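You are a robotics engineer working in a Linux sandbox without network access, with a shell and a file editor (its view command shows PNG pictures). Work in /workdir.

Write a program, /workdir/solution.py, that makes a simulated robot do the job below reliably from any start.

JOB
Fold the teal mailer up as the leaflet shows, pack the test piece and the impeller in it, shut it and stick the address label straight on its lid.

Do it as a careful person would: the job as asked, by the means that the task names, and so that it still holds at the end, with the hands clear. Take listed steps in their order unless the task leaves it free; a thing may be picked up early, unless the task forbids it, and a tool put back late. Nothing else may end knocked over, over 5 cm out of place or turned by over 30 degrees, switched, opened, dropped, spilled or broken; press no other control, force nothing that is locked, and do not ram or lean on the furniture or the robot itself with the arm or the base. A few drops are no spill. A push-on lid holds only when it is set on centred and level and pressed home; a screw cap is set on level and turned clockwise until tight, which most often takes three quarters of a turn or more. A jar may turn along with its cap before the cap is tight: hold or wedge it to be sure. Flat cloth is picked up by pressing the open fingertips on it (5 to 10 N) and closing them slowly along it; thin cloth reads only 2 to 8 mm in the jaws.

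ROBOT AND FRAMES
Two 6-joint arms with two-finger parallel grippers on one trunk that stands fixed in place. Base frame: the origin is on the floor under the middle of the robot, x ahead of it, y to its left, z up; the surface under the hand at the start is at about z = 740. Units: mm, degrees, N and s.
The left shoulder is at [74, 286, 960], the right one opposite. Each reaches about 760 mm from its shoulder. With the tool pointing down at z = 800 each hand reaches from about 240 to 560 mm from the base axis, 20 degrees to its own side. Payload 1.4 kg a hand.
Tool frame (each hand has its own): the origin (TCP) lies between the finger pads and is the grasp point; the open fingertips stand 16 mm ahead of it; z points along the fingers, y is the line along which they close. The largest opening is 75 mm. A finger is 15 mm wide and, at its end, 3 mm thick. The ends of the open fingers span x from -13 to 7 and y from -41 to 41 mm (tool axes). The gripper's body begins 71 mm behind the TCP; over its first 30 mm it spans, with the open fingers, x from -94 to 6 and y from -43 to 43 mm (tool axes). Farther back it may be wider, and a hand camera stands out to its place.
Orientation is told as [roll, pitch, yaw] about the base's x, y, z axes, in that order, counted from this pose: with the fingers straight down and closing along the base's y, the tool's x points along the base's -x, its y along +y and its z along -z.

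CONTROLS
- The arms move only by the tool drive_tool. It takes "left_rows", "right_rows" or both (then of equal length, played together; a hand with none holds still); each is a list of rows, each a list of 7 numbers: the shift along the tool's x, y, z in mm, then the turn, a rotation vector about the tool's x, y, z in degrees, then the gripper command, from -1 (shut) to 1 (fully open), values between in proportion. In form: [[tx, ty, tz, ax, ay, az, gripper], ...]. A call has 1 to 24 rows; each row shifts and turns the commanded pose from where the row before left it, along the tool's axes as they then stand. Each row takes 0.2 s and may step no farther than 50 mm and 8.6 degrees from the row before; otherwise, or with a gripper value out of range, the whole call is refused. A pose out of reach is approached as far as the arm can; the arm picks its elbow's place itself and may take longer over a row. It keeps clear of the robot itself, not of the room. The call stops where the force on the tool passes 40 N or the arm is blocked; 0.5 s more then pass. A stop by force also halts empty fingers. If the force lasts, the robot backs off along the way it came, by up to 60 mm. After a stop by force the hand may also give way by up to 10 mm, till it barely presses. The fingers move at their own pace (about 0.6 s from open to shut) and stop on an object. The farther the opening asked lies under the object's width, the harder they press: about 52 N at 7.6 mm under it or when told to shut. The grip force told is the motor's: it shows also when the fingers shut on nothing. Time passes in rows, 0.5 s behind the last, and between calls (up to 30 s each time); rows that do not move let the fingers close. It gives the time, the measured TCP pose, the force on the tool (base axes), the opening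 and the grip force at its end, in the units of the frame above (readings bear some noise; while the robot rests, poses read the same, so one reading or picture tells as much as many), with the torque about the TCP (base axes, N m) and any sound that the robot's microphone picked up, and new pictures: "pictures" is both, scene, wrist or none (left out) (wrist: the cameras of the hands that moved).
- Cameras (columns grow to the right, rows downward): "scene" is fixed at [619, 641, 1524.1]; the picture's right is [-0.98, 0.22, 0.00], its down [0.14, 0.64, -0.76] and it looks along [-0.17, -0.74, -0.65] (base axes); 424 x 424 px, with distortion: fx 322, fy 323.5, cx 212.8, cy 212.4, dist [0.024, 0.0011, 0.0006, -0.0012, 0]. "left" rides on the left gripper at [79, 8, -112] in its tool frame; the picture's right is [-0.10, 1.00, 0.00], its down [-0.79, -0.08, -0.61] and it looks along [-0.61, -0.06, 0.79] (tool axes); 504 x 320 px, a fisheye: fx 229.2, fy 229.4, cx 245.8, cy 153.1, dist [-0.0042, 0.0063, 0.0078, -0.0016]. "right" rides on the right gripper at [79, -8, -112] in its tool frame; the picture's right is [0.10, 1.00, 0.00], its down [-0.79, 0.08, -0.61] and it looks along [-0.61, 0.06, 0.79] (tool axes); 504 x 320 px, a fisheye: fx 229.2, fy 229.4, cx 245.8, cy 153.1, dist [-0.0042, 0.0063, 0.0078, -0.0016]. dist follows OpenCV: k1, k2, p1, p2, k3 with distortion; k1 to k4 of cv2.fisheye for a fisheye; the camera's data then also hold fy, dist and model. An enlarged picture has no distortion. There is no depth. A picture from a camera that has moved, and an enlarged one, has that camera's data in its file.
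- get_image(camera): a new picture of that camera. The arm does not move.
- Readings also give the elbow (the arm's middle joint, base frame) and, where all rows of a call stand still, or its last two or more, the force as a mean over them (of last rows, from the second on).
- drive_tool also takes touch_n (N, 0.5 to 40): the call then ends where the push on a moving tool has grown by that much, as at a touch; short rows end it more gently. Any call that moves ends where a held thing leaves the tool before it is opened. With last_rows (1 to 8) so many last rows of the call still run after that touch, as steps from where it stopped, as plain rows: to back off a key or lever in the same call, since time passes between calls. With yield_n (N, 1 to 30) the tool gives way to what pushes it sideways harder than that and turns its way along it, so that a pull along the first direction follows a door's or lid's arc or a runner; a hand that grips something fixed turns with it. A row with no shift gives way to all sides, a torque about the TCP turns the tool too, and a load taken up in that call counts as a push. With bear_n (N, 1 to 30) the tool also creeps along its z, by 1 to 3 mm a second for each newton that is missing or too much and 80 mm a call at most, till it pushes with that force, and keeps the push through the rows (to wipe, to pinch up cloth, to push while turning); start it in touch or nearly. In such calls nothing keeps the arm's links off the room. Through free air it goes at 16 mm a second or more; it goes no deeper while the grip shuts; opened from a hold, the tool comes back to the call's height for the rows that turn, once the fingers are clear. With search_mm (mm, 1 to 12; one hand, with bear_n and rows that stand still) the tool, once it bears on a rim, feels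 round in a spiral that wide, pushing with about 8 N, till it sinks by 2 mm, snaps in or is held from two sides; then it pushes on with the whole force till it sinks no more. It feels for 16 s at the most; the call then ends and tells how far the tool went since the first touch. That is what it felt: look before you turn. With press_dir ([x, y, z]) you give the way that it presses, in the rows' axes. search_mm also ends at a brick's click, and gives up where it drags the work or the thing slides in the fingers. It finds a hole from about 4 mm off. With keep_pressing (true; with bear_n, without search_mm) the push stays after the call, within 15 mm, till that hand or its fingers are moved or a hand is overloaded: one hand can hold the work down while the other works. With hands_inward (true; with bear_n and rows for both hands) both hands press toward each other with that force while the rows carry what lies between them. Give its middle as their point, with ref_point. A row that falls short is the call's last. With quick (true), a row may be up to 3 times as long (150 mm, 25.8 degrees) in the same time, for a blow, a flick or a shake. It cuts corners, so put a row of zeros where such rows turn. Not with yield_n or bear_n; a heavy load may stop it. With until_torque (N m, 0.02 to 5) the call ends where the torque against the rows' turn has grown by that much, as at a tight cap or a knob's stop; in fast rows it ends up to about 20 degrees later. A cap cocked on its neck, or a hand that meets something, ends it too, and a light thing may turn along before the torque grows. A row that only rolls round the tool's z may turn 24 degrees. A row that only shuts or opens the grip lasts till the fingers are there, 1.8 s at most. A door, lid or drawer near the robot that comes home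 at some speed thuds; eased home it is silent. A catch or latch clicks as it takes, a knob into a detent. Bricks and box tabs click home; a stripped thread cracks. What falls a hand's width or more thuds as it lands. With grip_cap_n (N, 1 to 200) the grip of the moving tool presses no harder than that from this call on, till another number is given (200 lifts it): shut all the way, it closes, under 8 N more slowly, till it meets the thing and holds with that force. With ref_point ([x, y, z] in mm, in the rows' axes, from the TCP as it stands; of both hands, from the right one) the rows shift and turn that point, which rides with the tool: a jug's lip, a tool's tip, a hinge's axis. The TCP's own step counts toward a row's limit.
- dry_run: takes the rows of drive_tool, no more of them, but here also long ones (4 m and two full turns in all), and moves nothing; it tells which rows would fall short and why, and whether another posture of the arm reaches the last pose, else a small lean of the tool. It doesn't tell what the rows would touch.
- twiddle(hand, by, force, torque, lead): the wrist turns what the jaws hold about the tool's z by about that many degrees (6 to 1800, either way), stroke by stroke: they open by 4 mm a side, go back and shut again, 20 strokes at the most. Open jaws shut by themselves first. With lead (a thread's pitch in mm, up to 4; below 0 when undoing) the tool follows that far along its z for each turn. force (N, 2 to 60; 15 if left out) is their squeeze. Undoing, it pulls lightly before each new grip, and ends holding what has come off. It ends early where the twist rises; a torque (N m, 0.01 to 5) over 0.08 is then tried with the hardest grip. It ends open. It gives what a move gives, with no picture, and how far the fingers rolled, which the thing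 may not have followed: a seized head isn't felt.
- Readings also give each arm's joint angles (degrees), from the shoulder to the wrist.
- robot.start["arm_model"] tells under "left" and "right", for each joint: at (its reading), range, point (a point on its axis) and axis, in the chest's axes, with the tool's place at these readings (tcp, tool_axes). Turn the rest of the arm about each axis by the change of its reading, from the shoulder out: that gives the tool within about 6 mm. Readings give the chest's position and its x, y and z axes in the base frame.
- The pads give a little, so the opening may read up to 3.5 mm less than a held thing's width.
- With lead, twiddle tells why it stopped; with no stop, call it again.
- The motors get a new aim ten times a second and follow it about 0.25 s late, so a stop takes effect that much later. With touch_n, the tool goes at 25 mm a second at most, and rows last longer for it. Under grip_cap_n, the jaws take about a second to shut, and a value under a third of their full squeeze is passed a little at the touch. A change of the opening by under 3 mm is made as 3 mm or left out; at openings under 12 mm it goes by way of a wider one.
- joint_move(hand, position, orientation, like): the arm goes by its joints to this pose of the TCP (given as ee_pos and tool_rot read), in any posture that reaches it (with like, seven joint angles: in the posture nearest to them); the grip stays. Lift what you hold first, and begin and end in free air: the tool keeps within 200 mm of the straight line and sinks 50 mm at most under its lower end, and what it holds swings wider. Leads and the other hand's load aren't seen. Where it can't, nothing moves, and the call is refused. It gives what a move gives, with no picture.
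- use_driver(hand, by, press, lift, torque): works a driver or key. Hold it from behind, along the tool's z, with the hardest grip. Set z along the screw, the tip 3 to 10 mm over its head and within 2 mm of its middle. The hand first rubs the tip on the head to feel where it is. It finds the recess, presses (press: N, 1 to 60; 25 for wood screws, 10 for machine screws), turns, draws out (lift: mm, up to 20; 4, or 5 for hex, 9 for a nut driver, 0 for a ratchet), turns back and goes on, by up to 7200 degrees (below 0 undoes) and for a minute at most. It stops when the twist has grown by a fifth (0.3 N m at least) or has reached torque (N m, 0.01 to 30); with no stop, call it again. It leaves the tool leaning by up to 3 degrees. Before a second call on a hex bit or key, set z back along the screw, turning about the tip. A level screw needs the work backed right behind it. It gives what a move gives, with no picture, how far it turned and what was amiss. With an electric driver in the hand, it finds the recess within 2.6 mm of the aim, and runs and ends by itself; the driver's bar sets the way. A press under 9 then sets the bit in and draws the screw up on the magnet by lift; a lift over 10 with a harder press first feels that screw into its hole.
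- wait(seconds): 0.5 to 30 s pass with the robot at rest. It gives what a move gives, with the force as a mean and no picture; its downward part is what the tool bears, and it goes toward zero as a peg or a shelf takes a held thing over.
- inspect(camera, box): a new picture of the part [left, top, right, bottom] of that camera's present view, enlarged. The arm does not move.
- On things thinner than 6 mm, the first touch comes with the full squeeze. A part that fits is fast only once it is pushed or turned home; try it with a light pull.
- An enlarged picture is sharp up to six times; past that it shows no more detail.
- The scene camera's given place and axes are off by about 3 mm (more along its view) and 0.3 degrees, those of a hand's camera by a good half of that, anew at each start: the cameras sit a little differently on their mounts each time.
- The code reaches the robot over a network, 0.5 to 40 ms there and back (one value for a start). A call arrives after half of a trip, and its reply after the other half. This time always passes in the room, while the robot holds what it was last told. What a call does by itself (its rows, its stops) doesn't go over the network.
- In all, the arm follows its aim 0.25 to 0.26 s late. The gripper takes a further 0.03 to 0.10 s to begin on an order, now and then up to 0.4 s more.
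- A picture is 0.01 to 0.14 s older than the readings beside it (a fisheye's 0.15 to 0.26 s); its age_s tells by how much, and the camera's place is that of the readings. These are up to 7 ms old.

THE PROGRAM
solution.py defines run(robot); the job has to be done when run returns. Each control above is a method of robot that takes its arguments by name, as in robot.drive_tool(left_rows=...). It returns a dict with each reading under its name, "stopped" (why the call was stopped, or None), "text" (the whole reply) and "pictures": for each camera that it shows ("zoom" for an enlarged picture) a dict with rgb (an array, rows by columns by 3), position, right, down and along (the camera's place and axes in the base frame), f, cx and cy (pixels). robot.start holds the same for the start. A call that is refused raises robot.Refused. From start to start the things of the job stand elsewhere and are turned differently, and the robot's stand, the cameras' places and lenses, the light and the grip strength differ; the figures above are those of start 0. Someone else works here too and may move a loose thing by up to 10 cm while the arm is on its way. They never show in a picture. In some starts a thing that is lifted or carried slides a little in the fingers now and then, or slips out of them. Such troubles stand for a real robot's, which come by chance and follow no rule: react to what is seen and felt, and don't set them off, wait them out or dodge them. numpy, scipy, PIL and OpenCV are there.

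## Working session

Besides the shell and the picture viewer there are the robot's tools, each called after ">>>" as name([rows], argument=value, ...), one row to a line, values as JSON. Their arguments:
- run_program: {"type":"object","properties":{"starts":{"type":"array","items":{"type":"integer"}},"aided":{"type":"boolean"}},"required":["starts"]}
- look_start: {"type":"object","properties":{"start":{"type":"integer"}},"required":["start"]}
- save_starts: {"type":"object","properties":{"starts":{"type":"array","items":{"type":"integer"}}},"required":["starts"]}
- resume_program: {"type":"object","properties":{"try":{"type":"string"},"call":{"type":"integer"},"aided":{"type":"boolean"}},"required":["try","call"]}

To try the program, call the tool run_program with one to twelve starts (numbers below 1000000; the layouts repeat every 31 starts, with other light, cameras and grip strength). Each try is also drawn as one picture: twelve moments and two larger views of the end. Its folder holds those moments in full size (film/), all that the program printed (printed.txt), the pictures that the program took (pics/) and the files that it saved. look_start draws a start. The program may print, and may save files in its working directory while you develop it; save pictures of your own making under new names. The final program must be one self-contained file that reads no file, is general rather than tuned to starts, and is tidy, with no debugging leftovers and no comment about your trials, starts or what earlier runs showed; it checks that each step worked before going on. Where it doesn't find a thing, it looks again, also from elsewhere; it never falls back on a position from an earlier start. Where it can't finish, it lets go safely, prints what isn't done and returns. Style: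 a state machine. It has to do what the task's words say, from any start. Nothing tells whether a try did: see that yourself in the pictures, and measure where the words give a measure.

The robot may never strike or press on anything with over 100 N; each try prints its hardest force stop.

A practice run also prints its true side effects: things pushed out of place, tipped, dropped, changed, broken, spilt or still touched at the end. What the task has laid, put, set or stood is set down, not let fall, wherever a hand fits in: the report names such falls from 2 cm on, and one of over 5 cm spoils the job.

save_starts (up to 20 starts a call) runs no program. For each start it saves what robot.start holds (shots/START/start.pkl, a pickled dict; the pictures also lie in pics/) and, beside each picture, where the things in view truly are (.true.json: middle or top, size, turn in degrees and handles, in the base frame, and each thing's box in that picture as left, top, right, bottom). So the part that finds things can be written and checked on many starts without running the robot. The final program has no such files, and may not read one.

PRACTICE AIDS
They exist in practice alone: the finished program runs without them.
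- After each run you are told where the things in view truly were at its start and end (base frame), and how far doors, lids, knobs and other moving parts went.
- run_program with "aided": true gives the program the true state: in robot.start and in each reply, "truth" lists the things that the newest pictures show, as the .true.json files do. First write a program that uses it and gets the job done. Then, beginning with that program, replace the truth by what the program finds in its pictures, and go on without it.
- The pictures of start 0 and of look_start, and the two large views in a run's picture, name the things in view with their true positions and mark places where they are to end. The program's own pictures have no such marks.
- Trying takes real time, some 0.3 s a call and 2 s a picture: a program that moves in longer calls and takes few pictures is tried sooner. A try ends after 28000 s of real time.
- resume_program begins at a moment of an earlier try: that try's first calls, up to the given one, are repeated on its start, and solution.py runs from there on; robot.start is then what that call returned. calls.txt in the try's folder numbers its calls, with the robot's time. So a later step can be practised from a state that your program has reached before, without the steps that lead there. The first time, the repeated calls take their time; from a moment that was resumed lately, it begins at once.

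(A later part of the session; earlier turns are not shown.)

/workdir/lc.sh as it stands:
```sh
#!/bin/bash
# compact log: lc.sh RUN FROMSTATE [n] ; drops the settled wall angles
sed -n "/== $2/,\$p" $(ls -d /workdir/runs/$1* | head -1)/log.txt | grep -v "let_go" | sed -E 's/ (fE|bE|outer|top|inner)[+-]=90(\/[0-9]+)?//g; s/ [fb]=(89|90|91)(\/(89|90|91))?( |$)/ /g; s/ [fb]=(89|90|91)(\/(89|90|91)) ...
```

>>> run_program(starts=[35,37,40,42,46,60,33,34], aided=true)

```text
start 35: the program ran to its end; ended at 643 s after 322 calls; force stops 1, the hardest at 40 N; side effects: none; picture: runs/083_start35/film.png
truly, at the start (base frame, mm): teal mailer middle [378.0, -60.0, 741.0], turned -115.0 degrees; test piece middle [211.0, 80.0, 749.0], turned -151.0 degrees; teal mailer inside top [382.0, -62.0, 743.0], turned -115.0 degrees; impeller middle [397.0, 356.0, 749.0], turned 45.0 degrees; address label middle [232.0, -335.0, 815.0], turned -112.0 degrees; teal mailer left front ear middle [349.0, 81.0, 741.0], turned to -0.0 degrees (shut 90.0, open 0.0); teal mailer left inner wall middle [462.0, 115.0, 741.0], turned to 0.0 degrees (shut 90.0, open 0.0); teal mailer left wall top middle [447.0, 84.0, 741.0], turned to 0.0 degrees (shut 90.0, open 0.0); teal mailer right outer wall middle [325.0, -173.0, 741.0], turned to -0.0 degrees (shut 90.0, open 0.0); teal mailer right wall top middle [310.0, -205.0, 741.0], turned to 0.0 degrees (shut 90.0, open 0.0); teal mailer right front ear middle [251.0, -127.0, 741.0], turned to -0.0 degrees (shut 90.0, open 0.0); teal mailer left outer wall middle [432.0, 53.0, 741.0], turned to -0.0 degrees (shut 90.0, open 0.0); teal mailer right inner wall middle [295.0, -236.0, 741.0], turned to 0.0 degrees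 (shut 90.0, open 0.0); teal mailer right back ear middle [407.0, -201.0, 741.0], turned to 0.0 degrees (shut 90.0, open 0.0); teal mailer front wall middle [299.0, -23.0, 741.0], turned to 0.0 degrees (shut 90.0, open 0.0); label feeder middle [267.0, -349.0, 777.0], turned -112.0 degrees
truly, at the end (base frame, mm): teal mailer middle [427.0, 56.0, 741.0], turned -90.0 degrees; test piece middle [492.0, 433.0, 749.0], turned 108.0 degrees; teal mailer inside top [431.0, 56.0, 743.0], turned -90.0 degrees; impeller middle [607.0, 373.0, 749.0], turned 53.0 degrees; address label middle [232.0, -335.0, 815.0], turned -112.0 degrees; teal mailer left wall top middle [427.0, 147.0, 805.0], turned to 79.3 degrees (shut 90.0, open 0.0); teal mailer left front ear middle [396.0, 146.0, 772.0], turned to 89.5 degrees (shut 90.0, open 0.0); teal mailer right wall top middle [427.0, -34.0, 805.0], turned to 80.8 degrees (shut 90.0, open 0.0); teal mailer left inner wall middle [427.0, 143.0, 775.0], turned to 100.0 degrees (shut 90.0, open 0.0); teal mailer left outer wall middle [427.0, 150.0, 773.0], turned to 89.7 degrees (shut 90.0, open 0.0); teal mailer right front ear middle [396.0, -34.0, 772.0], turned to 89.5 degrees (shut 90.0, open 0.0); teal mailer right lid wing middle [484.0, -49.0, 860.0], turned to 0.1 degrees (shut 90.0, open 0.0); teal mailer right inner wall middle [427.0, -30.0, 775.0], turned to 98.4 degrees (shut 90.0, open 0.0); teal mailer left back ear middle [458.0, 146.0, 772.0], turned to 89.5 degrees (shut 90.0, open 0.0); teal mailer right outer wall middle [427.0, -37.0, 773.0], turned to 89.6 degrees (shut 90.0, open 0.0); teal mailer front wall middle [371.0, 56.0, 773.0], turned to 90.1 degrees (shut 90.0, open 0.0)
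truly, parts that move: teal mailer left front ear turns from 90 (shut) to 0 (open) degrees: -0 at the start, -0 to 172 on the way, 89.5 at the end; teal mailer left inner wall turns from 90 (shut) to 0 (open) degrees: 0 at the start, 0 to 110.9 on the way, 100 at the end; teal mailer left wall top turns from 90 (shut) to 0 (open) degrees: 0 at the start, 0 to 82 on the way, 79.3 at the end; teal mailer right outer wall turns from 90 (shut) to 0 (open) degrees: -0 at the start, -0 to 90.5 on the way, 89.6 at the end; teal mailer right wall top turns from 90 (shut) to 0 (open) degrees: 0 at the start, 0 to 82 on the way, 80.8 at the end; teal mailer right front ear turns from 90 (shut) to 0 (open) degrees: -0 at the start, -0 to 171.8 on the way, 89.5 at the end; teal mailer left outer wall turns from 90 (shut) to 0 (open) degrees: -0 at the start, -0 to 90.4 on the way, 89.7 at the end; teal mailer right inner wall turns from 90 (shut) to 0 (open) degrees: 0 at the start, 0 to 110.3 on the way, 98.4 at the end
close_side: stopped in row 10 (left hand): the force on the tool passed its limit at 40 N (the readings are from after the stop); the commanded pose is now the measured one

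start 37: the program ran to its end; ended at 960 s after 452 calls; force stops 0; side effects: none; picture: runs/083_start37/film.png
truly, at the start (base frame, mm): teal mailer middle [414.0, 79.0, 741.0], turned -43.0 degrees; test piece middle [307.0, 343.0, 749.0], turned 15.0 degrees; teal mailer inside top [416.0, 82.0, 743.0], turned -43.0 degrees; impeller middle [420.0, 390.0, 749.0], turned 79.0 degrees; address label middle [406.0, -194.0, 815.0], turned -106.0 degrees; teal mailer left back ear middle [387.0, 220.0, 741.0], turned to 0.0 degrees (shut 90.0, open 0.0); teal mailer left lid wing middle [454.0, 279.0, 741.0], turned to 0.0 degrees (shut 90.0, open 0.0); teal mailer left inner wall middle [271.0, 210.0, 741.0], turned to 0.0 degrees (shut 90.0, open 0.0); teal mailer left wall top middle [296.0, 187.0, 741.0], turned to -0.0 degrees (shut 90.0, open 0.0); teal mailer left outer wall middle [321.0, 163.0, 741.0], turned to -0.0 degrees (shut 90.0, open 0.0); label feeder middle [442.0, -204.0, 777.0], turned -106.0 degrees; teal mailer back wall middle [473.0, 144.0, 741.0], turned to -0.0 degrees (shut 90.0, open 0.0); teal mailer lid middle [532.0, 207.0, 741.0], turned to -0.0 degrees (shut 90.0, open 0.0); teal mailer left front ear middle [270.0, 93.0, 741.0], turned to -0.0 degrees (shut 90.0, open 0.0); teal mailer tuck flap middle [587.0, 268.0, 741.0], turned to -0.0 degrees (shut 90.0, open 0.0); teal mailer front wall middle [354.0, 14.0, 741.0], turned to 0.0 degrees (shut 90.0, open 0.0)
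truly, at the end (base frame, mm): address label middle [485.0, 104.0, 804.0], turned -58.0 degrees; teal mailer left wall top middle [420.0, 202.0, 805.0], turned to 81.4 degrees (shut 90.0, open 0.0); teal mailer left outer wall middle [418.0, 204.0, 773.0], turned to 89.6 degrees (shut 90.0, open 0.0); teal mailer left inner wall middle [422.0, 198.0, 775.0], turned to 97.9 degrees (shut 90.0, open 0.0); label feeder middle [442.0, -204.0, 777.0], turned -106.0 degrees; teal mailer left lid wing middle [428.0, 191.0, 780.0], turned to 102.7 degrees (shut 90.0, open 0.0); teal mailer lid middle [470.0, 126.0, 802.0], turned to 91.5 degrees (shut 90.0, open 0.0); teal mailer back wall middle [516.0, 156.0, 773.0], turned to 90.9 degrees (shut 90.0, open 0.0); teal mailer tuck flap middle [424.0, 97.0, 772.0], turned to 88.1 degrees (shut 90.0, open 0.0); teal mailer front wall middle [422.0, 95.0, 773.0], turned to 89.4 degrees (shut 90.0, open 0.0); teal mailer right lid wing middle [512.0, 62.0, 780.0], turned to 103.1 degrees (shut 90.0, open 0.0); teal mailer right wall top middle [518.0, 50.0, 805.0], turned to 82.8 degrees (shut 90.0, open 0.0)
truly, parts that move: teal mailer left back ear turns from 90 (shut) to 0 (open) degrees: 0 at the start, -47.6 to 172 on the way, 89.7 at the end; teal mailer left lid wing turns from 90 (shut) to 0 (open) degrees: 0 at the start, -0.5 to 172 on the way, 102.7 at the end; teal mailer left inner wall turns from 90 (shut) to 0 (open) degrees: 0 at the start, 0 to 110.6 on the way, 97.9 at the end; teal mailer left wall top turns from 90 (shut) to 0 (open) degrees: -0 at the start, -0 to 81.4 on the way, 81.4 at the end; teal mailer left outer wall turns from 90 (shut) to 0 (open) degrees: -0 at the start, -0 to 90.4 on the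 way, 89.6 at the end; teal mailer back wall turns from 90 (shut) to 0 (open) degrees: -0 at the start, -0 to 153.7 on the way, 90.9 at the end; teal mailer lid turns from 90 (shut) to 0 (open) degrees: -0 at the start, -3.7 to 91.5 on the way, 91.5 at the end; teal mailer left front ear turns from 90 (shut) to 0 (open) degrees: -0 at the start, -0 to 168 on the way, 89.6 at the end

start 40: the program ran to its end; ended at 638 s after 323 calls; force stops 1, the hardest at 40 N; side effects: none; picture: runs/083_start40/film.png
truly, at the start (base frame, mm): teal mailer middle [485.0, -149.0, 741.0], turned 20.0 degrees; test piece middle [357.0, 188.0, 749.0], turned -155.0 degrees; teal mailer inside top [484.0, -146.0, 743.0], turned 20.0 degrees; impeller middle [377.0, 332.0, 749.0], turned -85.0 degrees; address label middle [248.0, -429.0, 815.0], turned -93.0 degrees; teal mailer left wall top middle [335.0, -204.0, 741.0], turned to 0.0 degrees (shut 90.0, open 0.0); teal mailer left inner wall middle [303.0, -216.0, 741.0], turned to 0.0 degrees (shut 90.0, open 0.0); teal mailer left outer wall middle [368.0, -192.0, 741.0], turned to -0.0 degrees (shut 90.0, open 0.0); teal mailer left front ear middle [407.0, -270.0, 741.0], turned to -0.0 degrees (shut 90.0, open 0.0); teal mailer left lid wing middle [327.0, -21.0, 741.0], turned to 0.0 degrees (shut 90.0, open 0.0); teal mailer left back ear middle [348.0, -107.0, 741.0], turned to 0.0 degrees (shut 90.0, open 0.0); teal mailer tuck flap middle [398.0, 92.0, 741.0], turned to -0.0 degrees (shut 90.0, open 0.0); teal mailer lid middle [426.0, 15.0, 741.0], turned to -0.0 degrees (shut 90.0, open 0.0); teal mailer front wall middle [515.0, -232.0, 741.0], turned to 0.0 degrees (shut 90.0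, open 0.0); label feeder middle [286.0, -431.0, 777.0], turned -93.0 degrees; teal mailer back wall middle [455.0, -66.0, 741.0], turned to -0.0 degrees (shut 90.0, open 0.0)
truly, at the end (base frame, mm): teal mailer middle [426.0, 65.0, 741.0], turned -87.0 degrees; test piece middle [540.0, 383.0, 749.0], turned -81.0 degrees; teal mailer inside top [430.0, 66.0, 743.0], turned -87.0 degrees; impeller middle [418.0, 440.0, 749.0], turned -95.0 degrees; address label middle [248.0, -429.0, 815.0], turned -93.0 degrees; teal mailer right wall top middle [430.0, -25.0, 805.0], turned to 81.1 degrees (shut 90.0, open 0.0); teal mailer right front ear middle [399.0, -26.0, 772.0], turned to 89.5 degrees (shut 90.0, open 0.0); teal mailer right inner wall middle [430.0, -21.0, 775.0], turned to 98.2 degrees (shut 90.0, open 0.0); teal mailer right outer wall middle [431.0, -28.0, 773.0], turned to 89.6 degrees (shut 90.0, open 0.0); teal mailer left front ear middle [390.0, 153.0, 772.0], turned to 91.4 degrees (shut 90.0, open 0.0); teal mailer right back ear middle [462.0, -23.0, 772.0], turned to 89.5 degrees (shut 90.0, open 0.0); teal mailer left lid wing middle [482.0, 173.0, 860.0], turned to -1.5 degrees (shut 90.0, open 0.0); teal mailer left back ear middle [454.0, 154.0, 772.0], turned to 95.5 degrees (shut 90.0, open 0.0); teal mailer right lid wing middle [491.0, -37.0, 860.0], turned to 0.1 degrees (shut 90.0, open 0.0); teal mailer front wall middle [370.0, 63.0, 773.0], turned to 90.0 degrees (shut 90.0, open 0.0); teal mailer lid middle [486.0, 68.0, 859.0], turned to -1.5 degrees (shut 90.0, open 0.0)
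truly, parts that move: teal mailer left wall top turns from 90 (shut) to 0 (open) degrees: 0 at the start, 0 to 1.3 on the way, 1.2 at the end; teal mailer left inner wall turns from 90 (shut) to 0 (open) degrees: 0 at the start, 0 to 0.8 on the way, 0.8 at the end; teal mailer left outer wall turns from 90 (shut) to 0 (open) degrees: -0 at the start, -0 to 21.7 on the way, 7.2 at the end; teal mailer left front ear turns from 90 (shut) to 0 (open) degrees: -0 at the start, -0 to 172 on the way, 91.4 at the end; teal mailer left lid wing turns from 90 (shut) to 0 (open) degrees: 0 at the start, -1.5 to 0.2 on the way, -1.5 at the end; teal mailer left back ear turns from 90 (shut) to 0 (open) degrees: 0 at the start, -51.3 to 172 on the way, 95.5 at the end; teal mailer tuck flap turns from 90 (shut) to 0 (open) degrees: -0 at the start, -1.2 to 0.3 on the way, -1 at the end; teal mailer lid turns from 90 (shut) to 0 (open) degrees: -0 at the start, -5.2 to 0.3 on the way, -1.5 at the end
close_side: stopped in row 10 (right hand): the force on the tool passed its limit at 40 N (the readings are from after the stop); the commanded pose is now the measured one

start 42: the program ran to its end; ended at 426 s after 231 calls; force stops 2, the hardest at 43 N; side effects: none; picture: runs/083_start42/film.png
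truly, at the start (base frame, mm): teal mailer middle [487.0, 111.0, 741.0], turned -74.0 degrees; test piece middle [302.0, 181.0, 749.0], turned 76.0 degrees; teal mailer inside top [491.0, 112.0, 743.0], turned -74.0 degrees; impeller middle [450.0, 425.0, 749.0], turned 102.0 degrees; address label middle [437.0, -255.0, 815.0], turned -125.0 degrees; teal mailer right front ear middle [435.0, -23.0, 741.0], turned to -0.0 degrees (shut 90.0, open 0.0); teal mailer front wall middle [403.0, 88.0, 741.0], turned to 0.0 degrees (shut 90.0, open 0.0); teal mailer left front ear middle [373.0, 199.0, 741.0], turned to -0.0 degrees (shut 90.0, open 0.0); teal mailer right outer wall middle [521.0, -9.0, 741.0], turned to -0.0 degrees (shut 90.0, open 0.0); teal mailer left outer wall middle [454.0, 232.0, 741.0], turned to -0.0 degrees (shut 90.0, open 0.0); teal mailer left wall top middle [444.0, 265.0, 741.0], turned to 0.0 degrees (shut 90.0, open 0.0); teal mailer right wall top middle [530.0, -43.0, 741.0], turned to 0.0 degrees (shut 90.0, open 0.0); teal mailer left inner wall middle [435.0, 298.0, 741.0], turned to 0.0 degrees (shut 90.0, open 0.0); teal mailer right inner wall middle [539.0, -76.0, 741.0], turned to 0.0 degrees (shut 90.0, open 0.0); label feeder middle [468.0, -277.0, 777.0], turned -125.0 degrees; teal mailer left back ear middle [540.0, 245.0, 741.0], turned to 0.0 degrees (shut 90.0, open 0.0)
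truly, at the end (base frame, mm): teal mailer middle [405.0, 0.0, 746.0], turned -178.0 degrees; test piece middle [569.0, 439.0, 749.0], turned -165.0 degrees; teal mailer inside top [405.0, -4.0, 747.0], turned -178.0 degrees; impeller middle [453.0, 498.0, 749.0], turned 129.0 degrees; address label middle [437.0, -255.0, 815.0], turned -125.0 degrees; teal mailer tuck flap middle [412.0, -234.0, 835.0], turned to 0.8 degrees (shut 90.0, open 0.0); teal mailer lid middle [410.0, -161.0, 796.0], turned to 1.9 degrees (shut 90.0, open 0.0); teal mailer right lid wing middle [304.0, -165.0, 796.0], turned to 0.2 degrees (shut 90.0, open 0.0); teal mailer back wall middle [407.0, -85.0, 756.0], turned to 30.5 degrees (shut 90.0, open 0.0); teal mailer left lid wing middle [515.0, -158.0, 796.0], turned to 0.2 degrees (shut 90.0, open 0.0); teal mailer right back ear middle [292.0, -87.0, 755.0], turned to 0.2 degrees (shut 90.0, open 0.0); label feeder middle [468.0, -277.0, 777.0], turned -125.0 degrees; teal mailer left back ear middle [522.0, -80.0, 755.0], turned to 0.0 degrees (shut 90.0, open 0.0); teal mailer right outer wall middle [280.0, -4.0, 746.0], turned to 0.5 degrees (shut 90.0, open 0.0); teal mailer right wall top middle [245.0, -5.0, 746.0], turned to -1.3 degrees (shut 90.0, open 0.0); teal mailer front wall middle [402.0, 87.0, 746.0], turned to -11.5 degrees (shut 90.0, open 0.0)
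truly, parts that move: teal mailer right front ear turns from 90 (shut) to 0 (open) degrees: -0 at the start, -0 to 0.1 on the way, 0.1 at the end; teal mailer front wall turns from 90 (shut) to 0 (open) degrees: 0 at the start, -16.3 to 23 on the way, -11.5 at the end; teal mailer left front ear turns from 90 (shut) to 0 (open) degrees: -0 at the start, -0 to 0.2 on the way, 0.2 at the end; teal mailer right outer wall turns from 90 (shut) to 0 (open) degrees: -0 at the start, -0 to 2.5 on the way, 0.5 at the end; teal mailer left outer wall turns from 90 (shut) to 0 (open) degrees: -0 at the start, -0 to -0 on the way, 0 at the end; teal mailer left wall top turns from 90 (shut) to 0 (open) degrees: 0 at the start, 0 to 0.2 on the way, 0.2 at the end; teal mailer right wall top turns from 90 (shut) to 0 (open) degrees: 0 at the start, -1.3 to 0 on the way, -1.3 at the end; teal mailer left inner wall turns from 90 (shut) to 0 (open) degrees: 0 at the start, 0 to 0 on the way, 0 at the end
lay_out: stopped in row 18 (right hand): the force on the tool passed its limit at 40 N (the readings are from after the stop); the commanded pose is now the measured one
crease_back: stopped in row 12 (right hand): the force on the tool passed its limit at 43 N (the readings are from after the stop); the commanded pose is now the measured one

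start 46: the program ran to its end; ended at 1005 s after 474 calls; force stops 0; side effects: none; picture: runs/083_start46/film.png
truly, at the start (base frame, mm): teal mailer middle [460.0, -123.0, 741.0], turned -38.0 degrees; test piece middle [482.0, 264.0, 749.0], turned 80.0 degrees; teal mailer inside top [462.0, -119.0, 743.0], turned -38.0 degrees; impeller middle [512.0, 163.0, 749.0], turned 98.0 degrees; address label middle [538.0, -399.0, 815.0], turned -53.0 degrees; teal mailer left inner wall middle [306.0, -4.0, 741.0], turned to 0.0 degrees (shut 90.0, open 0.0); teal mailer left wall top middle [333.0, -25.0, 741.0], turned to 0.0 degrees (shut 90.0, open 0.0); teal mailer left back ear middle [422.0, 16.0, 741.0], turned to 0.0 degrees (shut 90.0, open 0.0); teal mailer left outer wall middle [361.0, -46.0, 741.0], turned to -0.0 degrees (shut 90.0, open 0.0); teal mailer left lid wing middle [483.0, 80.0, 741.0], turned to 0.0 degrees (shut 90.0, open 0.0); teal mailer left front ear middle [316.0, -121.0, 741.0], turned to -0.0 degrees (shut 90.0, open 0.0); teal mailer front wall middle [406.0, -192.0, 741.0], turned to 0.0 degrees (shut 90.0, open 0.0); teal mailer back wall middle [514.0, -53.0, 741.0], turned to -0.0 degrees (shut 90.0, open 0.0); teal mailer lid middle [567.0, 15.0, 741.0], turned to -0.0 degrees (shut 90.0, open 0.0); teal mailer right front ear middle [498.0, -261.0, 741.0], turned to -0.0 degrees (shut 90.0, open 0.0); teal mailer tuck flap middle [617.0, 81.0, 741.0], turned to -0.0 degrees (shut 90.0, open 0.0)
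truly, at the end (base frame, mm): address label middle [478.0, 45.0, 804.0], turned -57.0 degrees; label feeder middle [568.0, -376.0, 777.0], turned -53.0 degrees; teal mailer left wall top middle [418.0, 138.0, 805.0], turned to 85.3 degrees (shut 90.0, open 0.0); teal mailer left outer wall middle [417.0, 141.0, 773.0], turned to 89.6 degrees (shut 90.0, open 0.0); teal mailer left inner wall middle [421.0, 135.0, 774.0], turned to 94.0 degrees (shut 90.0, open 0.0); teal mailer left lid wing middle [427.0, 127.0, 780.0], turned to 102.7 degrees (shut 90.0, open 0.0); teal mailer lid middle [469.0, 63.0, 802.0], turned to 91.4 degrees (shut 90.0, open 0.0); teal mailer back wall middle [515.0, 94.0, 773.0], turned to 91.0 degrees (shut 90.0, open 0.0); teal mailer front wall middle [421.0, 31.0, 773.0], turned to 89.4 degrees (shut 90.0, open 0.0)
truly, parts that move: teal mailer left inner wall turns from 90 (shut) to 0 (open) degrees: 0 at the start, 0 to 105.9 on the way, 94 at the end; teal mailer left wall top turns from 90 (shut) to 0 (open) degrees: 0 at the start, 0 to 99 on the way, 85.3 at the end; teal mailer left back ear turns from 90 (shut) to 0 (open) degrees: 0 at the start, -40.6 to 172 on the way, 89.8 at the end; teal mailer left outer wall turns from 90 (shut) to 0 (open) degrees: -0 at the start, -0 to 90.6 on the way, 89.6 at the end; teal mailer left lid wing turns from 90 (shut) to 0 (open) degrees: 0 at the start, -0.8 to 172 on the way, 102.7 at the end; teal mailer left front ear turns from 90 (shut) to 0 (open) degrees: -0 at the start, -0 to 172 on the way, 89.9 at the end; teal mailer front wall turns from 90 (shut) to 0 (open) degrees: 0 at the start, 0 to 95.3 on the way, 89.4 at the end; teal mailer back wall turns from 90 (shut)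 to 0 (open) degrees: -0 at the start, -0 to 151.7 on the way, 91 at the end

start 60: the program ran to its end; ended at 849 s after 398 calls; force stops 0; side effects: none; picture: runs/083_start60/film.png
truly, at the start (base frame, mm): teal mailer middle [457.0, -7.0, 741.0], turned -140.0 degrees; test piece middle [401.0, 240.0, 749.0], turned 51.0 degrees; teal mailer inside top [460.0, -10.0, 743.0], turned -140.0 degrees; impeller middle [262.0, 139.0, 749.0], turned 80.0 degrees; address label middle [313.0, -268.0, 815.0], turned -112.0 degrees; teal mailer right inner wall middle [308.0, -131.0, 741.0], turned to 0.0 degrees (shut 90.0, open 0.0); teal mailer right wall top middle [334.0, -109.0, 741.0], turned to 0.0 degrees (shut 90.0, open 0.0); teal mailer right outer wall middle [361.0, -87.0, 741.0], turned to -0.0 degrees (shut 90.0, open 0.0); label feeder middle [349.0, -283.0, 777.0], turned -112.0 degrees; teal mailer right back ear middle [424.0, -147.0, 741.0], turned to 0.0 degrees (shut 90.0, open 0.0); teal mailer right front ear middle [313.0, -14.0, 741.0], turned to -0.0 degrees (shut 90.0, open 0.0); teal mailer front wall middle [401.0, 60.0, 741.0], turned to 0.0 degrees (shut 90.0, open 0.0); teal mailer right lid wing middle [487.0, -209.0, 741.0], turned to 0.0 degrees (shut 90.0, open 0.0); teal mailer back wall middle [513.0, -75.0, 741.0], turned to -0.0 degrees (shut 90.0, open 0.0); teal mailer left front ear middle [491.0, 133.0, 741.0], turned to -0.0 degrees (shut 90.0, open 0.0); teal mailer lid middle [568.0, -142.0, 741.0], turned to -0.0 degrees (shut 90.0, open 0.0)
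truly, at the end (base frame, mm): address label middle [483.0, 43.0, 804.0], turned -58.0 degrees; label feeder middle [349.0, -283.0, 777.0], turned -112.0 degrees; teal mailer left wall top middle [419.0, 141.0, 805.0], turned to 80.6 degrees (shut 90.0, open 0.0); teal mailer left outer wall middle [418.0, 143.0, 773.0], turned to 89.6 degrees (shut 90.0, open 0.0); teal mailer left inner wall middle [421.0, 137.0, 775.0], turned to 98.7 degrees (shut 90.0, open 0.0); teal mailer left lid wing middle [428.0, 130.0, 780.0], turned to 102.7 degrees (shut 90.0, open 0.0); teal mailer lid middle [469.0, 66.0, 802.0], turned to 91.4 degrees (shut 90.0, open 0.0); teal mailer back wall middle [516.0, 96.0, 773.0], turned to 91.0 degrees (shut 90.0, open 0.0); teal mailer front wall middle [421.0, 34.0, 773.0], turned to 89.4 degrees (shut 90.0, open 0.0)
truly, parts that move: teal mailer right inner wall turns from 90 (shut) to 0 (open) degrees: 0 at the start, 0 to 110.6 on the way, 97.6 at the end; teal mailer right wall top turns from 90 (shut) to 0 (open) degrees: 0 at the start, 0 to 82.2 on the way, 81.7 at the end; teal mailer right outer wall turns from 90 (shut) to 0 (open) degrees: -0 at the start, -0 to 90.5 on the way, 89.6 at the end; teal mailer right back ear turns from 90 (shut) to 0 (open) degrees: 0 at the start, -72.6 to 172 on the way, 89.7 at the end; teal mailer right front ear turns from 90 (shut) to 0 (open) degrees: -0 at the start, -0 to 170.1 on the way, 89.9 at the end; teal mailer front wall turns from 90 (shut) to 0 (open) degrees: 0 at the start, 0 to 94.5 on the way, 89.4 at the end; teal mailer right lid wing turns from 90 (shut) to 0 (open) degrees: 0 at the start, 0 to 172 on the way, 103.2 at the end; teal mailer back wall turns from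 90 (shut) to 0 (open) degrees: -0 at the start, -0 to 160.9 on the way, 91 at the end

start 33: the program ran to its end; ended at 947 s after 457 calls; force stops 0; side effects: none; picture: runs/083_start33/film.png
truly, at the start (base frame, mm): teal mailer middle [382.0, -26.0, 741.0], turned -119.0 degrees; test piece middle [329.0, 259.0, 749.0], turned -117.0 degrees; teal mailer inside top [385.0, -28.0, 743.0], turned -119.0 degrees; impeller middle [252.0, 141.0, 749.0], turned 166.0 degrees; address label middle [278.0, -428.0, 815.0], turned -115.0 degrees; teal mailer left front ear middle [362.0, 117.0, 741.0], turned to -0.0 degrees (shut 90.0, open 0.0); teal mailer front wall middle [305.0, 17.0, 741.0], turned to 0.0 degrees (shut 90.0, open 0.0); teal mailer left outer wall middle [443.0, 83.0, 741.0], turned to -0.0 degrees (shut 90.0, open 0.0); teal mailer right outer wall middle [320.0, -135.0, 741.0], turned to -0.0 degrees (shut 90.0, open 0.0); teal mailer left wall top middle [460.0, 113.0, 741.0], turned to 0.0 degrees (shut 90.0, open 0.0); teal mailer right wall top middle [303.0, -165.0, 741.0], turned to 0.0 degrees (shut 90.0, open 0.0); teal mailer right front ear middle [250.0, -84.0, 741.0], turned to -0.0 degrees (shut 90.0, open 0.0); teal mailer right inner wall middle [287.0, -195.0, 741.0], turned to 0.0 degrees (shut 90.0, open 0.0); teal mailer left inner wall middle [477.0, 143.0, 741.0], turned to 0.0 degrees (shut 90.0, open 0.0); teal mailer right back ear middle [401.0, -169.0, 741.0], turned to 0.0 degrees (shut 90.0, open 0.0); teal mailer left back ear middle [513.0, 32.0, 741.0], turned to 0.0 degrees (shut 90.0, open 0.0)
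truly, at the end (base frame, mm): address label middle [479.0, 47.0, 804.0], turned -57.0 degrees; label feeder middle [312.0, -444.0, 777.0], turned -115.0 degrees; teal mailer left wall top middle [415.0, 138.0, 805.0], turned to 82.3 degrees (shut 90.0, open 0.0); teal mailer left outer wall middle [413.0, 140.0, 773.0], turned to 89.6 degrees (shut 90.0, open 0.0); teal mailer left inner wall middle [417.0, 135.0, 774.0], turned to 97.0 degrees (shut 90.0, open 0.0); teal mailer left lid wing middle [423.0, 127.0, 780.0], turned to 102.7 degrees (shut 90.0, open 0.0); teal mailer lid middle [467.0, 64.0, 802.0], turned to 91.4 degrees (shut 90.0, open 0.0); teal mailer back wall middle [512.0, 96.0, 773.0], turned to 91.0 degrees (shut 90.0, open 0.0); teal mailer tuck flap middle [422.0, 33.0, 772.0], turned to 88.2 degrees (shut 90.0, open 0.0); teal mailer front wall middle [420.0, 31.0, 773.0], turned to 89.4 degrees (shut 90.0, open 0.0)
truly, parts that move: teal mailer left front ear turns from 90 (shut) to 0 (open) degrees: -0 at the start, -0 to 172 on the way, 89.5 at the end; teal mailer front wall turns from 90 (shut) to 0 (open) degrees: 0 at the start, 0 to 95.1 on the way, 89.4 at the end; teal mailer left outer wall turns from 90 (shut) to 0 (open) degrees: -0 at the start, -0 to 90.4 on the way, 89.6 at the end; teal mailer right outer wall turns from 90 (shut) to 0 (open) degrees: -0 at the start, -0 to 90.5 on the way, 89.6 at the end; teal mailer left wall top turns from 90 (shut) to 0 (open) degrees: 0 at the start, 0 to 82.7 on the way, 82.3 at the end; teal mailer right wall top turns from 90 (shut) to 0 (open) degrees: 0 at the start, 0 to 84.2 on the way, 83.1 at the end; teal mailer right front ear turns from 90 (shut) to 0 (open) degrees: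 -0 at the start, -0 to 169.2 on the way, 89.8 at the end; teal mailer right inner wall turns from 90 (shut) to 0 (open) degrees: 0 at the start, 0 to 110.7 on the way, 96.2 at the end
park: the test piece is not in the jaws
park: the impeller has slipped out

start 34: the program ran to its end; ended at 987 s after 480 calls; force stops 2, the hardest at 40 N; side effects: none; picture: runs/083_start34/film.png
truly, at the start (base frame, mm): teal mailer middle [544.0, -1.0, 741.0], turned 51.0 degrees; test piece middle [538.0, 310.0, 749.0], turned 69.0 degrees; teal mailer inside top [541.0, 1.0, 743.0], turned 51.0 degrees; impeller middle [651.0, 234.0, 749.0], turned 14.0 degrees; address label middle [353.0, -389.0, 815.0], turned -91.0 degrees; teal mailer left inner wall middle [422.0, -152.0, 741.0], turned to 0.0 degrees (shut 90.0, open 0.0); teal mailer left back ear middle [404.0, -36.0, 741.0], turned to 0.0 degrees (shut 90.0, open 0.0); teal mailer left wall top middle [444.0, -126.0, 741.0], turned to 0.0 degrees (shut 90.0, open 0.0); teal mailer left lid wing middle [342.0, 27.0, 741.0], turned to 0.0 degrees (shut 90.0, open 0.0); teal mailer left outer wall middle [465.0, -98.0, 741.0], turned to -0.0 degrees (shut 90.0, open 0.0); teal mailer left front ear middle [539.0, -145.0, 741.0], turned to -0.0 degrees (shut 90.0, open 0.0); teal mailer back wall middle [476.0, 54.0, 741.0], turned to -0.0 degrees (shut 90.0, open 0.0); teal mailer lid middle [409.0, 108.0, 741.0], turned to -0.0 degrees (shut 90.0, open 0.0); label feeder middle [391.0, -389.0, 777.0], turned -91.0 degrees; teal mailer tuck flap middle [344.0, 161.0, 741.0], turned to -0.0 degrees (shut 90.0, open 0.0); teal mailer front wall middle [612.0, -57.0, 741.0], turned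 to 0.0 degrees (shut 90.0, open 0.0)
truly, at the end (base frame, mm): teal mailer middle [478.0, 63.0, 741.0], turned -58.0 degrees; address label middle [491.0, 45.0, 804.0], turned -57.0 degrees; teal mailer lid middle [478.0, 63.0, 802.0], turned to 91.5 degrees (shut 90.0, open 0.0); teal mailer left wall top middle [430.0, 139.0, 805.0], turned to 81.2 degrees (shut 90.0, open 0.0); teal mailer left lid wing middle [438.0, 128.0, 780.0], turned to 102.7 degrees (shut 90.0, open 0.0); teal mailer back wall middle [525.0, 93.0, 773.0], turned to 90.9 degrees (shut 90.0, open 0.0); teal mailer left inner wall middle [432.0, 135.0, 775.0], turned to 98.0 degrees (shut 90.0, open 0.0); teal mailer left outer wall middle [428.0, 141.0, 773.0], turned to 89.6 degrees (shut 90.0, open 0.0); teal mailer front wall middle [430.0, 32.0, 773.0], turned to 89.4 degrees (shut 90.0, open 0.0); teal mailer right wall top middle [526.0, -14.0, 805.0], turned to 82.3 degrees (shut 90.0, open 0.0); teal mailer right lid wing middle [520.0, -2.0, 780.0], turned to 103.2 degrees (shut 90.0, open 0.0); teal mailer right inner wall middle [524.0, -10.0, 774.0], turned to 97.0 degrees (shut 90.0, open 0.0); teal mailer right outer wall middle [528.0, -16.0, 773.0], turned to 89.6 degrees (shut 90.0, open 0.0); label feeder middle [391.0, -389.0, 777.0], turned -91.0 degrees
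truly, parts that move: teal mailer left inner wall turns from 90 (shut) to 0 (open) degrees: 0 at the start, 0 to 105.8 on the way, 98 at the end; teal mailer left back ear turns from 90 (shut) to 0 (open) degrees: 0 at the start, -35.8 to 172 on the way, 89.8 at the end; teal mailer left wall top turns from 90 (shut) to 0 (open) degrees: 0 at the start, 0 to 84.5 on the way, 81.2 at the end; teal mailer left lid wing turns from 90 (shut) to 0 (open) degrees: 0 at the start, 0 to 172 on the way, 102.7 at the end; teal mailer left outer wall turns from 90 (shut) to 0 (open) degrees: -0 at the start, -0 to 90.4 on the way, 89.6 at the end; teal mailer left front ear turns from 90 (shut) to 0 (open) degrees: -0 at the start, -0 to 172 on the way, 89.9 at the end; teal mailer back wall turns from 90 (shut) to 0 (open) degrees: -0 at the start, -0.1 to 150.5 on the way, 90.9 at the end; teal mailer lid turns from 90 (shut) to 0 (open) degrees: -0 at the start, -2.7 to 91.5 on the way, 91.5 at the end
park: the test piece is not in the jaws
lay_out: stopped in row 24 (left hand): the force on the tool passed its limit at 40 N (the readings are from after the stop); the commanded pose is now the measured one
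lay_out: the right arm finds no free way
lay_out: the right arm finds no free way
smooth: stopped in row 22 (left hand): the force on the tool passed its limit at 40 N (the readings are from after the stop); the commanded pose is now the measured one
```

```bash
cd /workdir; for s in 35 40; do echo "#### $s"; W=190 ./lc.sh 083_start$s close_side-1 50; done
```

```text
#### 35
== close_side-1
fit [77, 78] seen 0.85 box 416,55,-89 err -0.9,3.7,0.1 
raise_side:1537 r tip [89.5 -1.8 16. ] err [1.6 1.2 -1.1] push [-0.5 0. 0.2] gap 8.6
raise_side:1538 l tip [-183. -2. 98.9] err [-1.5 -2. -1.8] push [1.1 1.8 1. ] gap 0.0
raise_side:1539 l tip [-98.3 -2.7 87.3] err [1.1 -2.7 -2. ] push [2. 0.7 0.6] gap 0.0
raise_side:1539 r tip [92. -3.1 14.9] err [2. -0.1 0.9] push [-2.6 0.7 -9.4] gap 8.6
fit [79, 80] seen 0.86 box 416,50,-89 err -1.3,4.7,-0.2 outer-=85/85 top-=5/5 inner-=4/4
rather [19080, 8644]
roll:1558 l tip [-94.6 -3. 89.1] err [2.4 -3. -0.9] push [1.7 1.4 1.1] gap 48.2
roll:1559 l tip [-91.5 -6.8 11.9] err [4.5 -2.1 -2.1] push [-0.7 0.4 -4.8] gap 21.2
roll:1559 r tip [91.5 -2.7 15.2] err [1.5 0.3 1.2] push [-0. -0.3 -7.4] gap 8.6
STOP stopped in row 2 (left hand): the held thing left the tool; the commanded pose is now the measured one
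roll:1566 l tip [-87.6 -7.2 11.1] err [2.4 -3.2 -2.9] push [-0.6 -0.1 1.6] gap 8.6
STOP stopped in row 10 (left hand): the force on the tool passed its limit at 40 N (the readings are from after the stop); the commanded pose is now the measured one
stopped at {'left': array([24.7, 34.7, 114.3, 12.6, 96.6, 21.4]), 'right': array([41.8, 35.5, 106.9, 12.2, 107.4, 41.3])}
roll:1567 l tip [-87.3 -3.3 19.6] err [0. 0. 0.] push [-0.2 -0.6 1.3] gap 9.4
end cpu 3 box 420,48,-91 err -5.3,6.7,1.8 outer-=85/90 top-=5/80 inner-=4/101
PRINT close_side: stopped in row 10 (left hand): the force on the tool passed its limit at 40 N (the readings are from after the stop); the commanded pose is now the measured one
#### 40
```

```bash
cd /workdir && W=190 ./lc.sh 083_start42 lay_out 60; echo; echo "#### 34";  W=190 ./lc.sh 083_start34 park 70
```

```text
== lay_out
fit [45] seen 1.00 box 487,111,-74 err 4.5,-1.5,-0.4 
fit [46] seen 1.00 box 487,111,-74 err 3.8,-1.0,-0.4 
fit [47, 48] seen 0.98 box 487,111,-74 err 4.2,-1.0,-0.4 
lay_out:1267 l tip [-115.7 46.7 36. ] err [1.7 -1.7 -2. ] push [-0.4 0. 1.6] gap 0.0
lay_out:1267 r tip [128.5 -151.8 38. ] err [4.6 2.3 -0. ] push [-0.7 -0.7 0.4] gap 0.0
fit [49, 50] seen 0.97 box 494,118,-95 err 3.5,-1.5,0.0 
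lay_out:1267 l tip [3.9 83.6 37.9] err [2.8 -0.8 -0.1] push [-0.4 -0.6 1.2] gap 0.0
lay_out:1267 r tip [133.6 -156.8 36.3] err [1.4 -0.7 -1.7] push [0.2 -0. 1.3] gap 0.0
fit [51, 52] seen 0.98 box 467,105,-114 err 3.6,-1.6,-0.2 
lay_out:1267 l tip [-124.1 -60. 37.9] err [-3.3 0.5 -0.1] push [0.6 0.1 -0.3] gap 0.0
lay_out:1267 r tip [174.7 -53.3 37.7] err [2.1 1.2 -0.3] push [-0.1 -0.4 -0.1] gap 0.0
fit [53, 54] seen 0.97 box 508,152,-135 err 4.1,-0.9,0.3 
lay_out:1267 l tip [-32.5 -99. 37.4] err [-3.7 -4.1 -0.6] push [0.7 0.5 1.2] gap 0.0
lay_out:1267 r tip [242.4 16.5 38.2] err [-1.5 3.1 0.2] push [-0.1 -0.5 -0.8] gap 0.0
fit [55, 56] seen 0.97 box 521,162,-145 err 3.4,-0.9,-0.3 
STOP stopped in row 18 (right hand): the force on the tool passed its limit at 40 N (the readings are from after the stop); the commanded pose is now the measured one
stopped at {'left': array([5.4, 47.1, 90.5, 44.4, 91.1, 14.8]), 'right': array([37.6, 42. , 100.3, 14.9, 93.5, 0.2])}
lay_out:1267 l tip [21.1 -130.3 19.3] err [0. 0. 0.] push [0.8 0.5 -3.6] gap 0.0
lay_out:1267 r tip [200.8 107.2 18.3] err [0. 0. 0.] push [-1.4 0.1 -4.3] gap 0.0
end cpu 17 box 472,173,-155 err 52.4,-11.9,9.7 
PRINT lay_out: stopped in row 18 (right hand): the force on the tool passed its limit at 40 N (the readings are from after the stop); the commanded pose is now the measured one
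== lay_out
fit [57] seen 0.98 box 472,173,-155 err 3.6,-1.6,0.5 
fit [58] seen 0.99 box 472,173,-155 err 2.9,-1.1,0.5 
fit [59, 60] seen 0.99 box 472,173,-155 err 3.6,-0.8,0.4 
lay_out:1267 l tip [2.2 -13.5 35.5] err [4.2 3.5 -2.5] push [-0.7 -0.5 -1. ] gap 0.0
lay_out:1267 r tip [221.1 184.2 38. ] err [5.6 0.2 -0. ] push [-1.3 0. -1.8] gap 0.0
fit [61, 62] seen 0.98 box 429,155,-158 err 3.6,-0.1,0.1 
lay_out:1267 l tip [51.2 -64.6 37.2] err [-3.4 -6.3 -0.8] push [0.8 1.3 -0.9] gap 0.0
lay_out:1267 r tip [62.2 235.2 35.3] err [5.9 -2.6 -2.7] push [-0.4 0.5 0.6] gap 0.0
fit [63, 64] seen 0.98 box 405,168,-174 err 3.4,-0.4,0.4 
lay_out:1267 l tip [-63.5 -17.3 37.8] err [0.1 -3.5 -0.2] push [0. 0.6 -0.3] gap 0.0
lay_out:1267 r tip [83.9 244.8 37.7] err [7.5 -2.5 -0.3] push [-0.9 0.6 -1.2] gap 0.0
fit [65, 66] seen 0.98 box 407,169,-178 err 3.7,-0.9,-0.3 
end cpu 12 box 407,169,-178 err 3.7,-0.9,-0.3 
== crease_back
rear_up:1323 r tip [40.8 86.1 4.1] err [10.8 1.1 1.1] push [-0.6 -0.1 -19.1] gap 0.0
rear_up:1323 l tip [30.4 -127.8 -0.6] err [0.4 -1.8 -0.6] push [-0. 0.3 -2.6] gap 40.1
rear_up:1325 l tip [31. -119.3 -0.6] err [1. 0.7 -0.6] push [-0. 5.9 -2.6] gap 40.5
rear_up:1330 l tip [29.8 -147.7 112.8] err [-0.2 2.3 0.4] push [-0. -0.5 -0.8] gap 39.9
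take_front:1337 l tip [30.6 -77.8 27.9] err [0.6 -2.8 -2.1] push [0.3 0.9 0.2] gap 50.0
take_front:1338 l tip [30.8 -71.2 43.9] err [0.8 1.6 5. ] push [-0.4 0.1 -1.1] gap 2.1
take_front:1346 l tip [29.9 64.1 135.3] err [-0.1 3.7 -0.9] push [-0. 0.8 -8.3] gap 2.1
take_front:1348 l tip [30. -23. 109.8] err [0. 4.2 2.6] push [0.4 -0.3 -1.8] gap 2.1
STOP stopped in row 12 (right hand): the force on the tool passed its limit at 43 N (the readings are from after the stop); the commanded pose is now the measured one
stopped at {'left': array([9.7, 25.9, 104.2, 37.6, 28.8, 11.9]), 'right': array([11.3, 26.1, 112.6, 24.3, 30.6, 15.8])}
take_front:1350 r tip [45.2 259.3 165.8] err [0. 0. 0.] push [-0.4 -1.6 -1.2] gap 0.0
end cpu 1 box 409,11,178 tilt 7 err 1.7,157.1,3.7 f=0/23 b=0/7
PRINT crease_back: stopped in row 12 (right hand): the force on the tool passed its limit at 43 N (the readings are from after the stop); the commanded pose is now the measured one
heard thud

#### 34
== parktestpiece
pick:1157 l tip [244.4 200.3 56. ] err [1.1 -0.5 1. ] push [0.1 -0.4 -0.6] gap 39.6
end cpu 1 box 544,-1,51 err 0.5,3.1,0.3 
PRINT park: the test piece is not in the jaws
== parktestpiece
seek test piece [462.5 300. 740. ] err [-3.5 5. ] yaw -24 66.0
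pick:1157 l tip [177.9 256.7 54.7] err [-3.3 6.4 -0.3] push [0.9 -1.8 -2.3] gap 51.0
put:1167 l tip [292.3 237.4 6.7] err [-6. 5.4 1.7] push [1. -0.9 -3.4] gap 51.0
put:1171 l tip [268.5 260.6 77.2] err [-1.9 3.4 1.6] push [0.6 -0.6 -1. ] gap 74.9
end cpu 3 box 544,-1,51 err 0.5,3.1,0.3 
== parkimpeller
pick:1157 l tip [244.2 74.2 42.8] err [-7.4 7.7 -12.2] push [0.4 -0. 1.8] gap 51.1
put:1167 l tip [264.7 368.2 6.9] err [-5.3 5. 1.9] push [1.7 -1.3 -5.5] gap 51.1
put:1171 l tip [235.2 384.5 75.4] err [-2.5 2.1 -0.3] push [0.4 -0.4 -0.6] gap 75.0
end cpu 2 box 545,-1,51 err -0.5,3.1,0.3 
== lay_out
fit [46] seen 0.99 box 545,-1,51 err -0.7,4.6,0.4 
fit [47] seen 0.99 box 545,-1,51 err -0.0,3.6,0.3 
fit [48, 49] seen 0.93 box 545,-1,51 err -0.3,3.7,0.3 
STOP stopped in row 24 (left hand): the force on the tool passed its limit at 40 N (the readings are from after the stop); the commanded pose is now the measured one
stopped at {'left': array([33.1, 25.4, 130.1, 0.8, 93.8, 10.7]), 'right': array([23.8, 51.1, 83.5, 46.6, 87.9, 33.6])}
lay_out:1267 l tip [-24.3 228.2 17.8] err [0. 0. 0.] push [0. 0.2 -0.8] gap 0.0
lay_out:1267 r tip [-173.9 27.9 16.5] err [0. 0. 0.] push [0.5 0.3 -0.7] gap 0.0
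end cpu 4 box 496,43,102 err 48.7,-40.3,-50.7 
PRINT lay_out: stopped in row 24 (left hand): the force on the tool passed its limit at 40 N (the readings are from after the stop); the commanded pose is now the measured one
== lay_out
fit [50] seen 0.88 box 495,40,103 err -1.2,3.8,0.7 
fit [51] seen 0.96 box 495,40,103 err -0.5,3.1,0.7 
fit [52, 53] seen 0.96 box 495,40,103 err -0.9,2.7,0.7 
lay_out:1267 l tip [92. -69.6 34.1] err [-3.2 2. -3.9] push [0.3 -0.6 -0.3] gap 0.0
lay_out:1267 r tip [-163.5 66.3 36.9] err [-1.5 -3.4 -1.1] push [0.2 0.6 1.7] gap 0.0
fit [54, 55] seen 0.93 box 475,89,123 err -0.8,3.0,0.0 
end cpu 20 box 475,89,123 err -0.8,3.0,0.0 
PRINT lay_out: the right arm finds no free way
== lay_out
fit [56] seen 0.89 box 475,89,123 err -0.8,4.4,0.0 
fit [57] seen 0.93 box 475,89,123 err -0.2,3.4,-0.0 
fit [58, 59] seen 0.96 box 475,89,123 err -0.6,3.7,-0.0 
end cpu 16 box 475,89,123 err -0.6,3.7,-0.0 
PRINT lay_out: the right arm finds no free way
== lay_out
fit [60] seen 0.82 box 475,89,123 err -0.7,4.3,-0.1 
fit [61] seen 0.93 box 475,89,123 err -0.1,3.3,-0.0 
fit [62, 63] seen 0.96 box 475,89,123 err -0.4,3.5,0.0 
lay_out:1267 l tip [57.9 -91.6 37.4] err [-3.3 2.3 -0.6] push [-0.3 -1.1 -1.7] gap 0.0
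lay_out:1267 r tip [3.6 142.2 32.9] err [-3.4 -1.7 -5.1] push [0.1 2.3 4.2] gap 0.0
fit [64, 65] seen 0.99 box 473,95,164 err -0.6,2.8,0.3 
lay_out:1267 l tip [10.2 -29. 37.5] err [-0.8 1.3 -0.5] push [-0.1 -0.1 -0.3] gap 0.0
lay_out:1267 r tip [38.5 265.9 33.8] err [-3.8 1.7 -4.2] push [0.9 0.3 4.7] gap 0.0
fit [66, 67] seen 0.96 box 448,100,171 err -0.7,3.2,0.7 
lay_out:1267 l tip [-19. -29.8 36.7] err [-0.3 -0.1 -1.3] push [-0.1 0.1 0. ] gap 0.0
lay_out:1267 r tip [46.7 259.9 35.1] err [-4. 1.7 -2.9] push [0.9 0. 3.7] gap 0.0
fit [68, 69] seen 0.93 box 430,104,176 err -1.2,3.4,0.1 
end cpu 17 box 430,104,176 err -1.2,3.4,0.1 
== crease_back
rear_up:1323 r tip [24.1 83.3 4.1] err [-5.9 -1.7 1.1] push [0.3 -0.2 -18. ] gap 0.0
rear_up:1323 l tip [32.5 -126.5 -0.2] err [2.5 -0.5 -0.2] push [-0.1 0. -2.1] gap 40.0
rear_up:1325 l tip [32.9 -119.4 0.2] err [2.9 0.6 0.2] push [-0.2 5.8 -3.1] gap 40.6
rear_up:1330 l tip [27.4 -148.4 111.6] err [-2.6 1.6 -0.9] push [0.2 -0.3 -0.2] gap 40.0
take_front:1337 l tip [30. -78.6 28.1] err [-0. -3.6 -1.9] push [0.4 1.5 -0.8] gap 50.1
take_front:1338 l tip [30.9 -69.8 42.3] err [0.9 2.9 3.5] push [-0. -1. -0.3] gap 2.1
take_front:1346 l tip [30.4 65.5 132.7] err [0.4 5.2 -3.4] push [-0.2 0.6 -8.7] gap 2.1
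take_front:1348 l tip [30.7 -21.6 108.2] err [0.7 5.6 1.1] push [0.2 -1.5 0.1] gap 2.1
take_front:1350 r tip [28.8 345.9 129.5] err [-1.2 0.9 -0.5] push [0.9 0. 0.4] gap 0.0
take_front:1351 l tip [30.3 -72. 11.3] err [0.3 2.5 -2.8] push [0.8 -1.2 -10.5] gap 2.1
fit [70, 71, 72] seen 0.87 box 430,102,176 err -0.2,4.0,0.2 f=31/33 b=41/41
bend_back:1368 r tip [25.3 110.7 38.4] err [-4.7 1.2 -2.4] push [0.3 -0.9 1.4] gap 0.0
bend_back:1369 r tip [28.3 19.9 32.8] err [-1.7 8.1 0.8] push [0.2 -10.2 -15.3] gap 0.0
bend_back:1369 l tip [30.8 -72.7 11.4] err [0.8 1.8 -2.7] push [0.5 1.7 -12.8] gap 2.2
press_on:820 r tip [28.1 18. 30.7] err [-1.9 6.3 -1.3] push [0.2 -10.2 -15.9] gap 0.0
```

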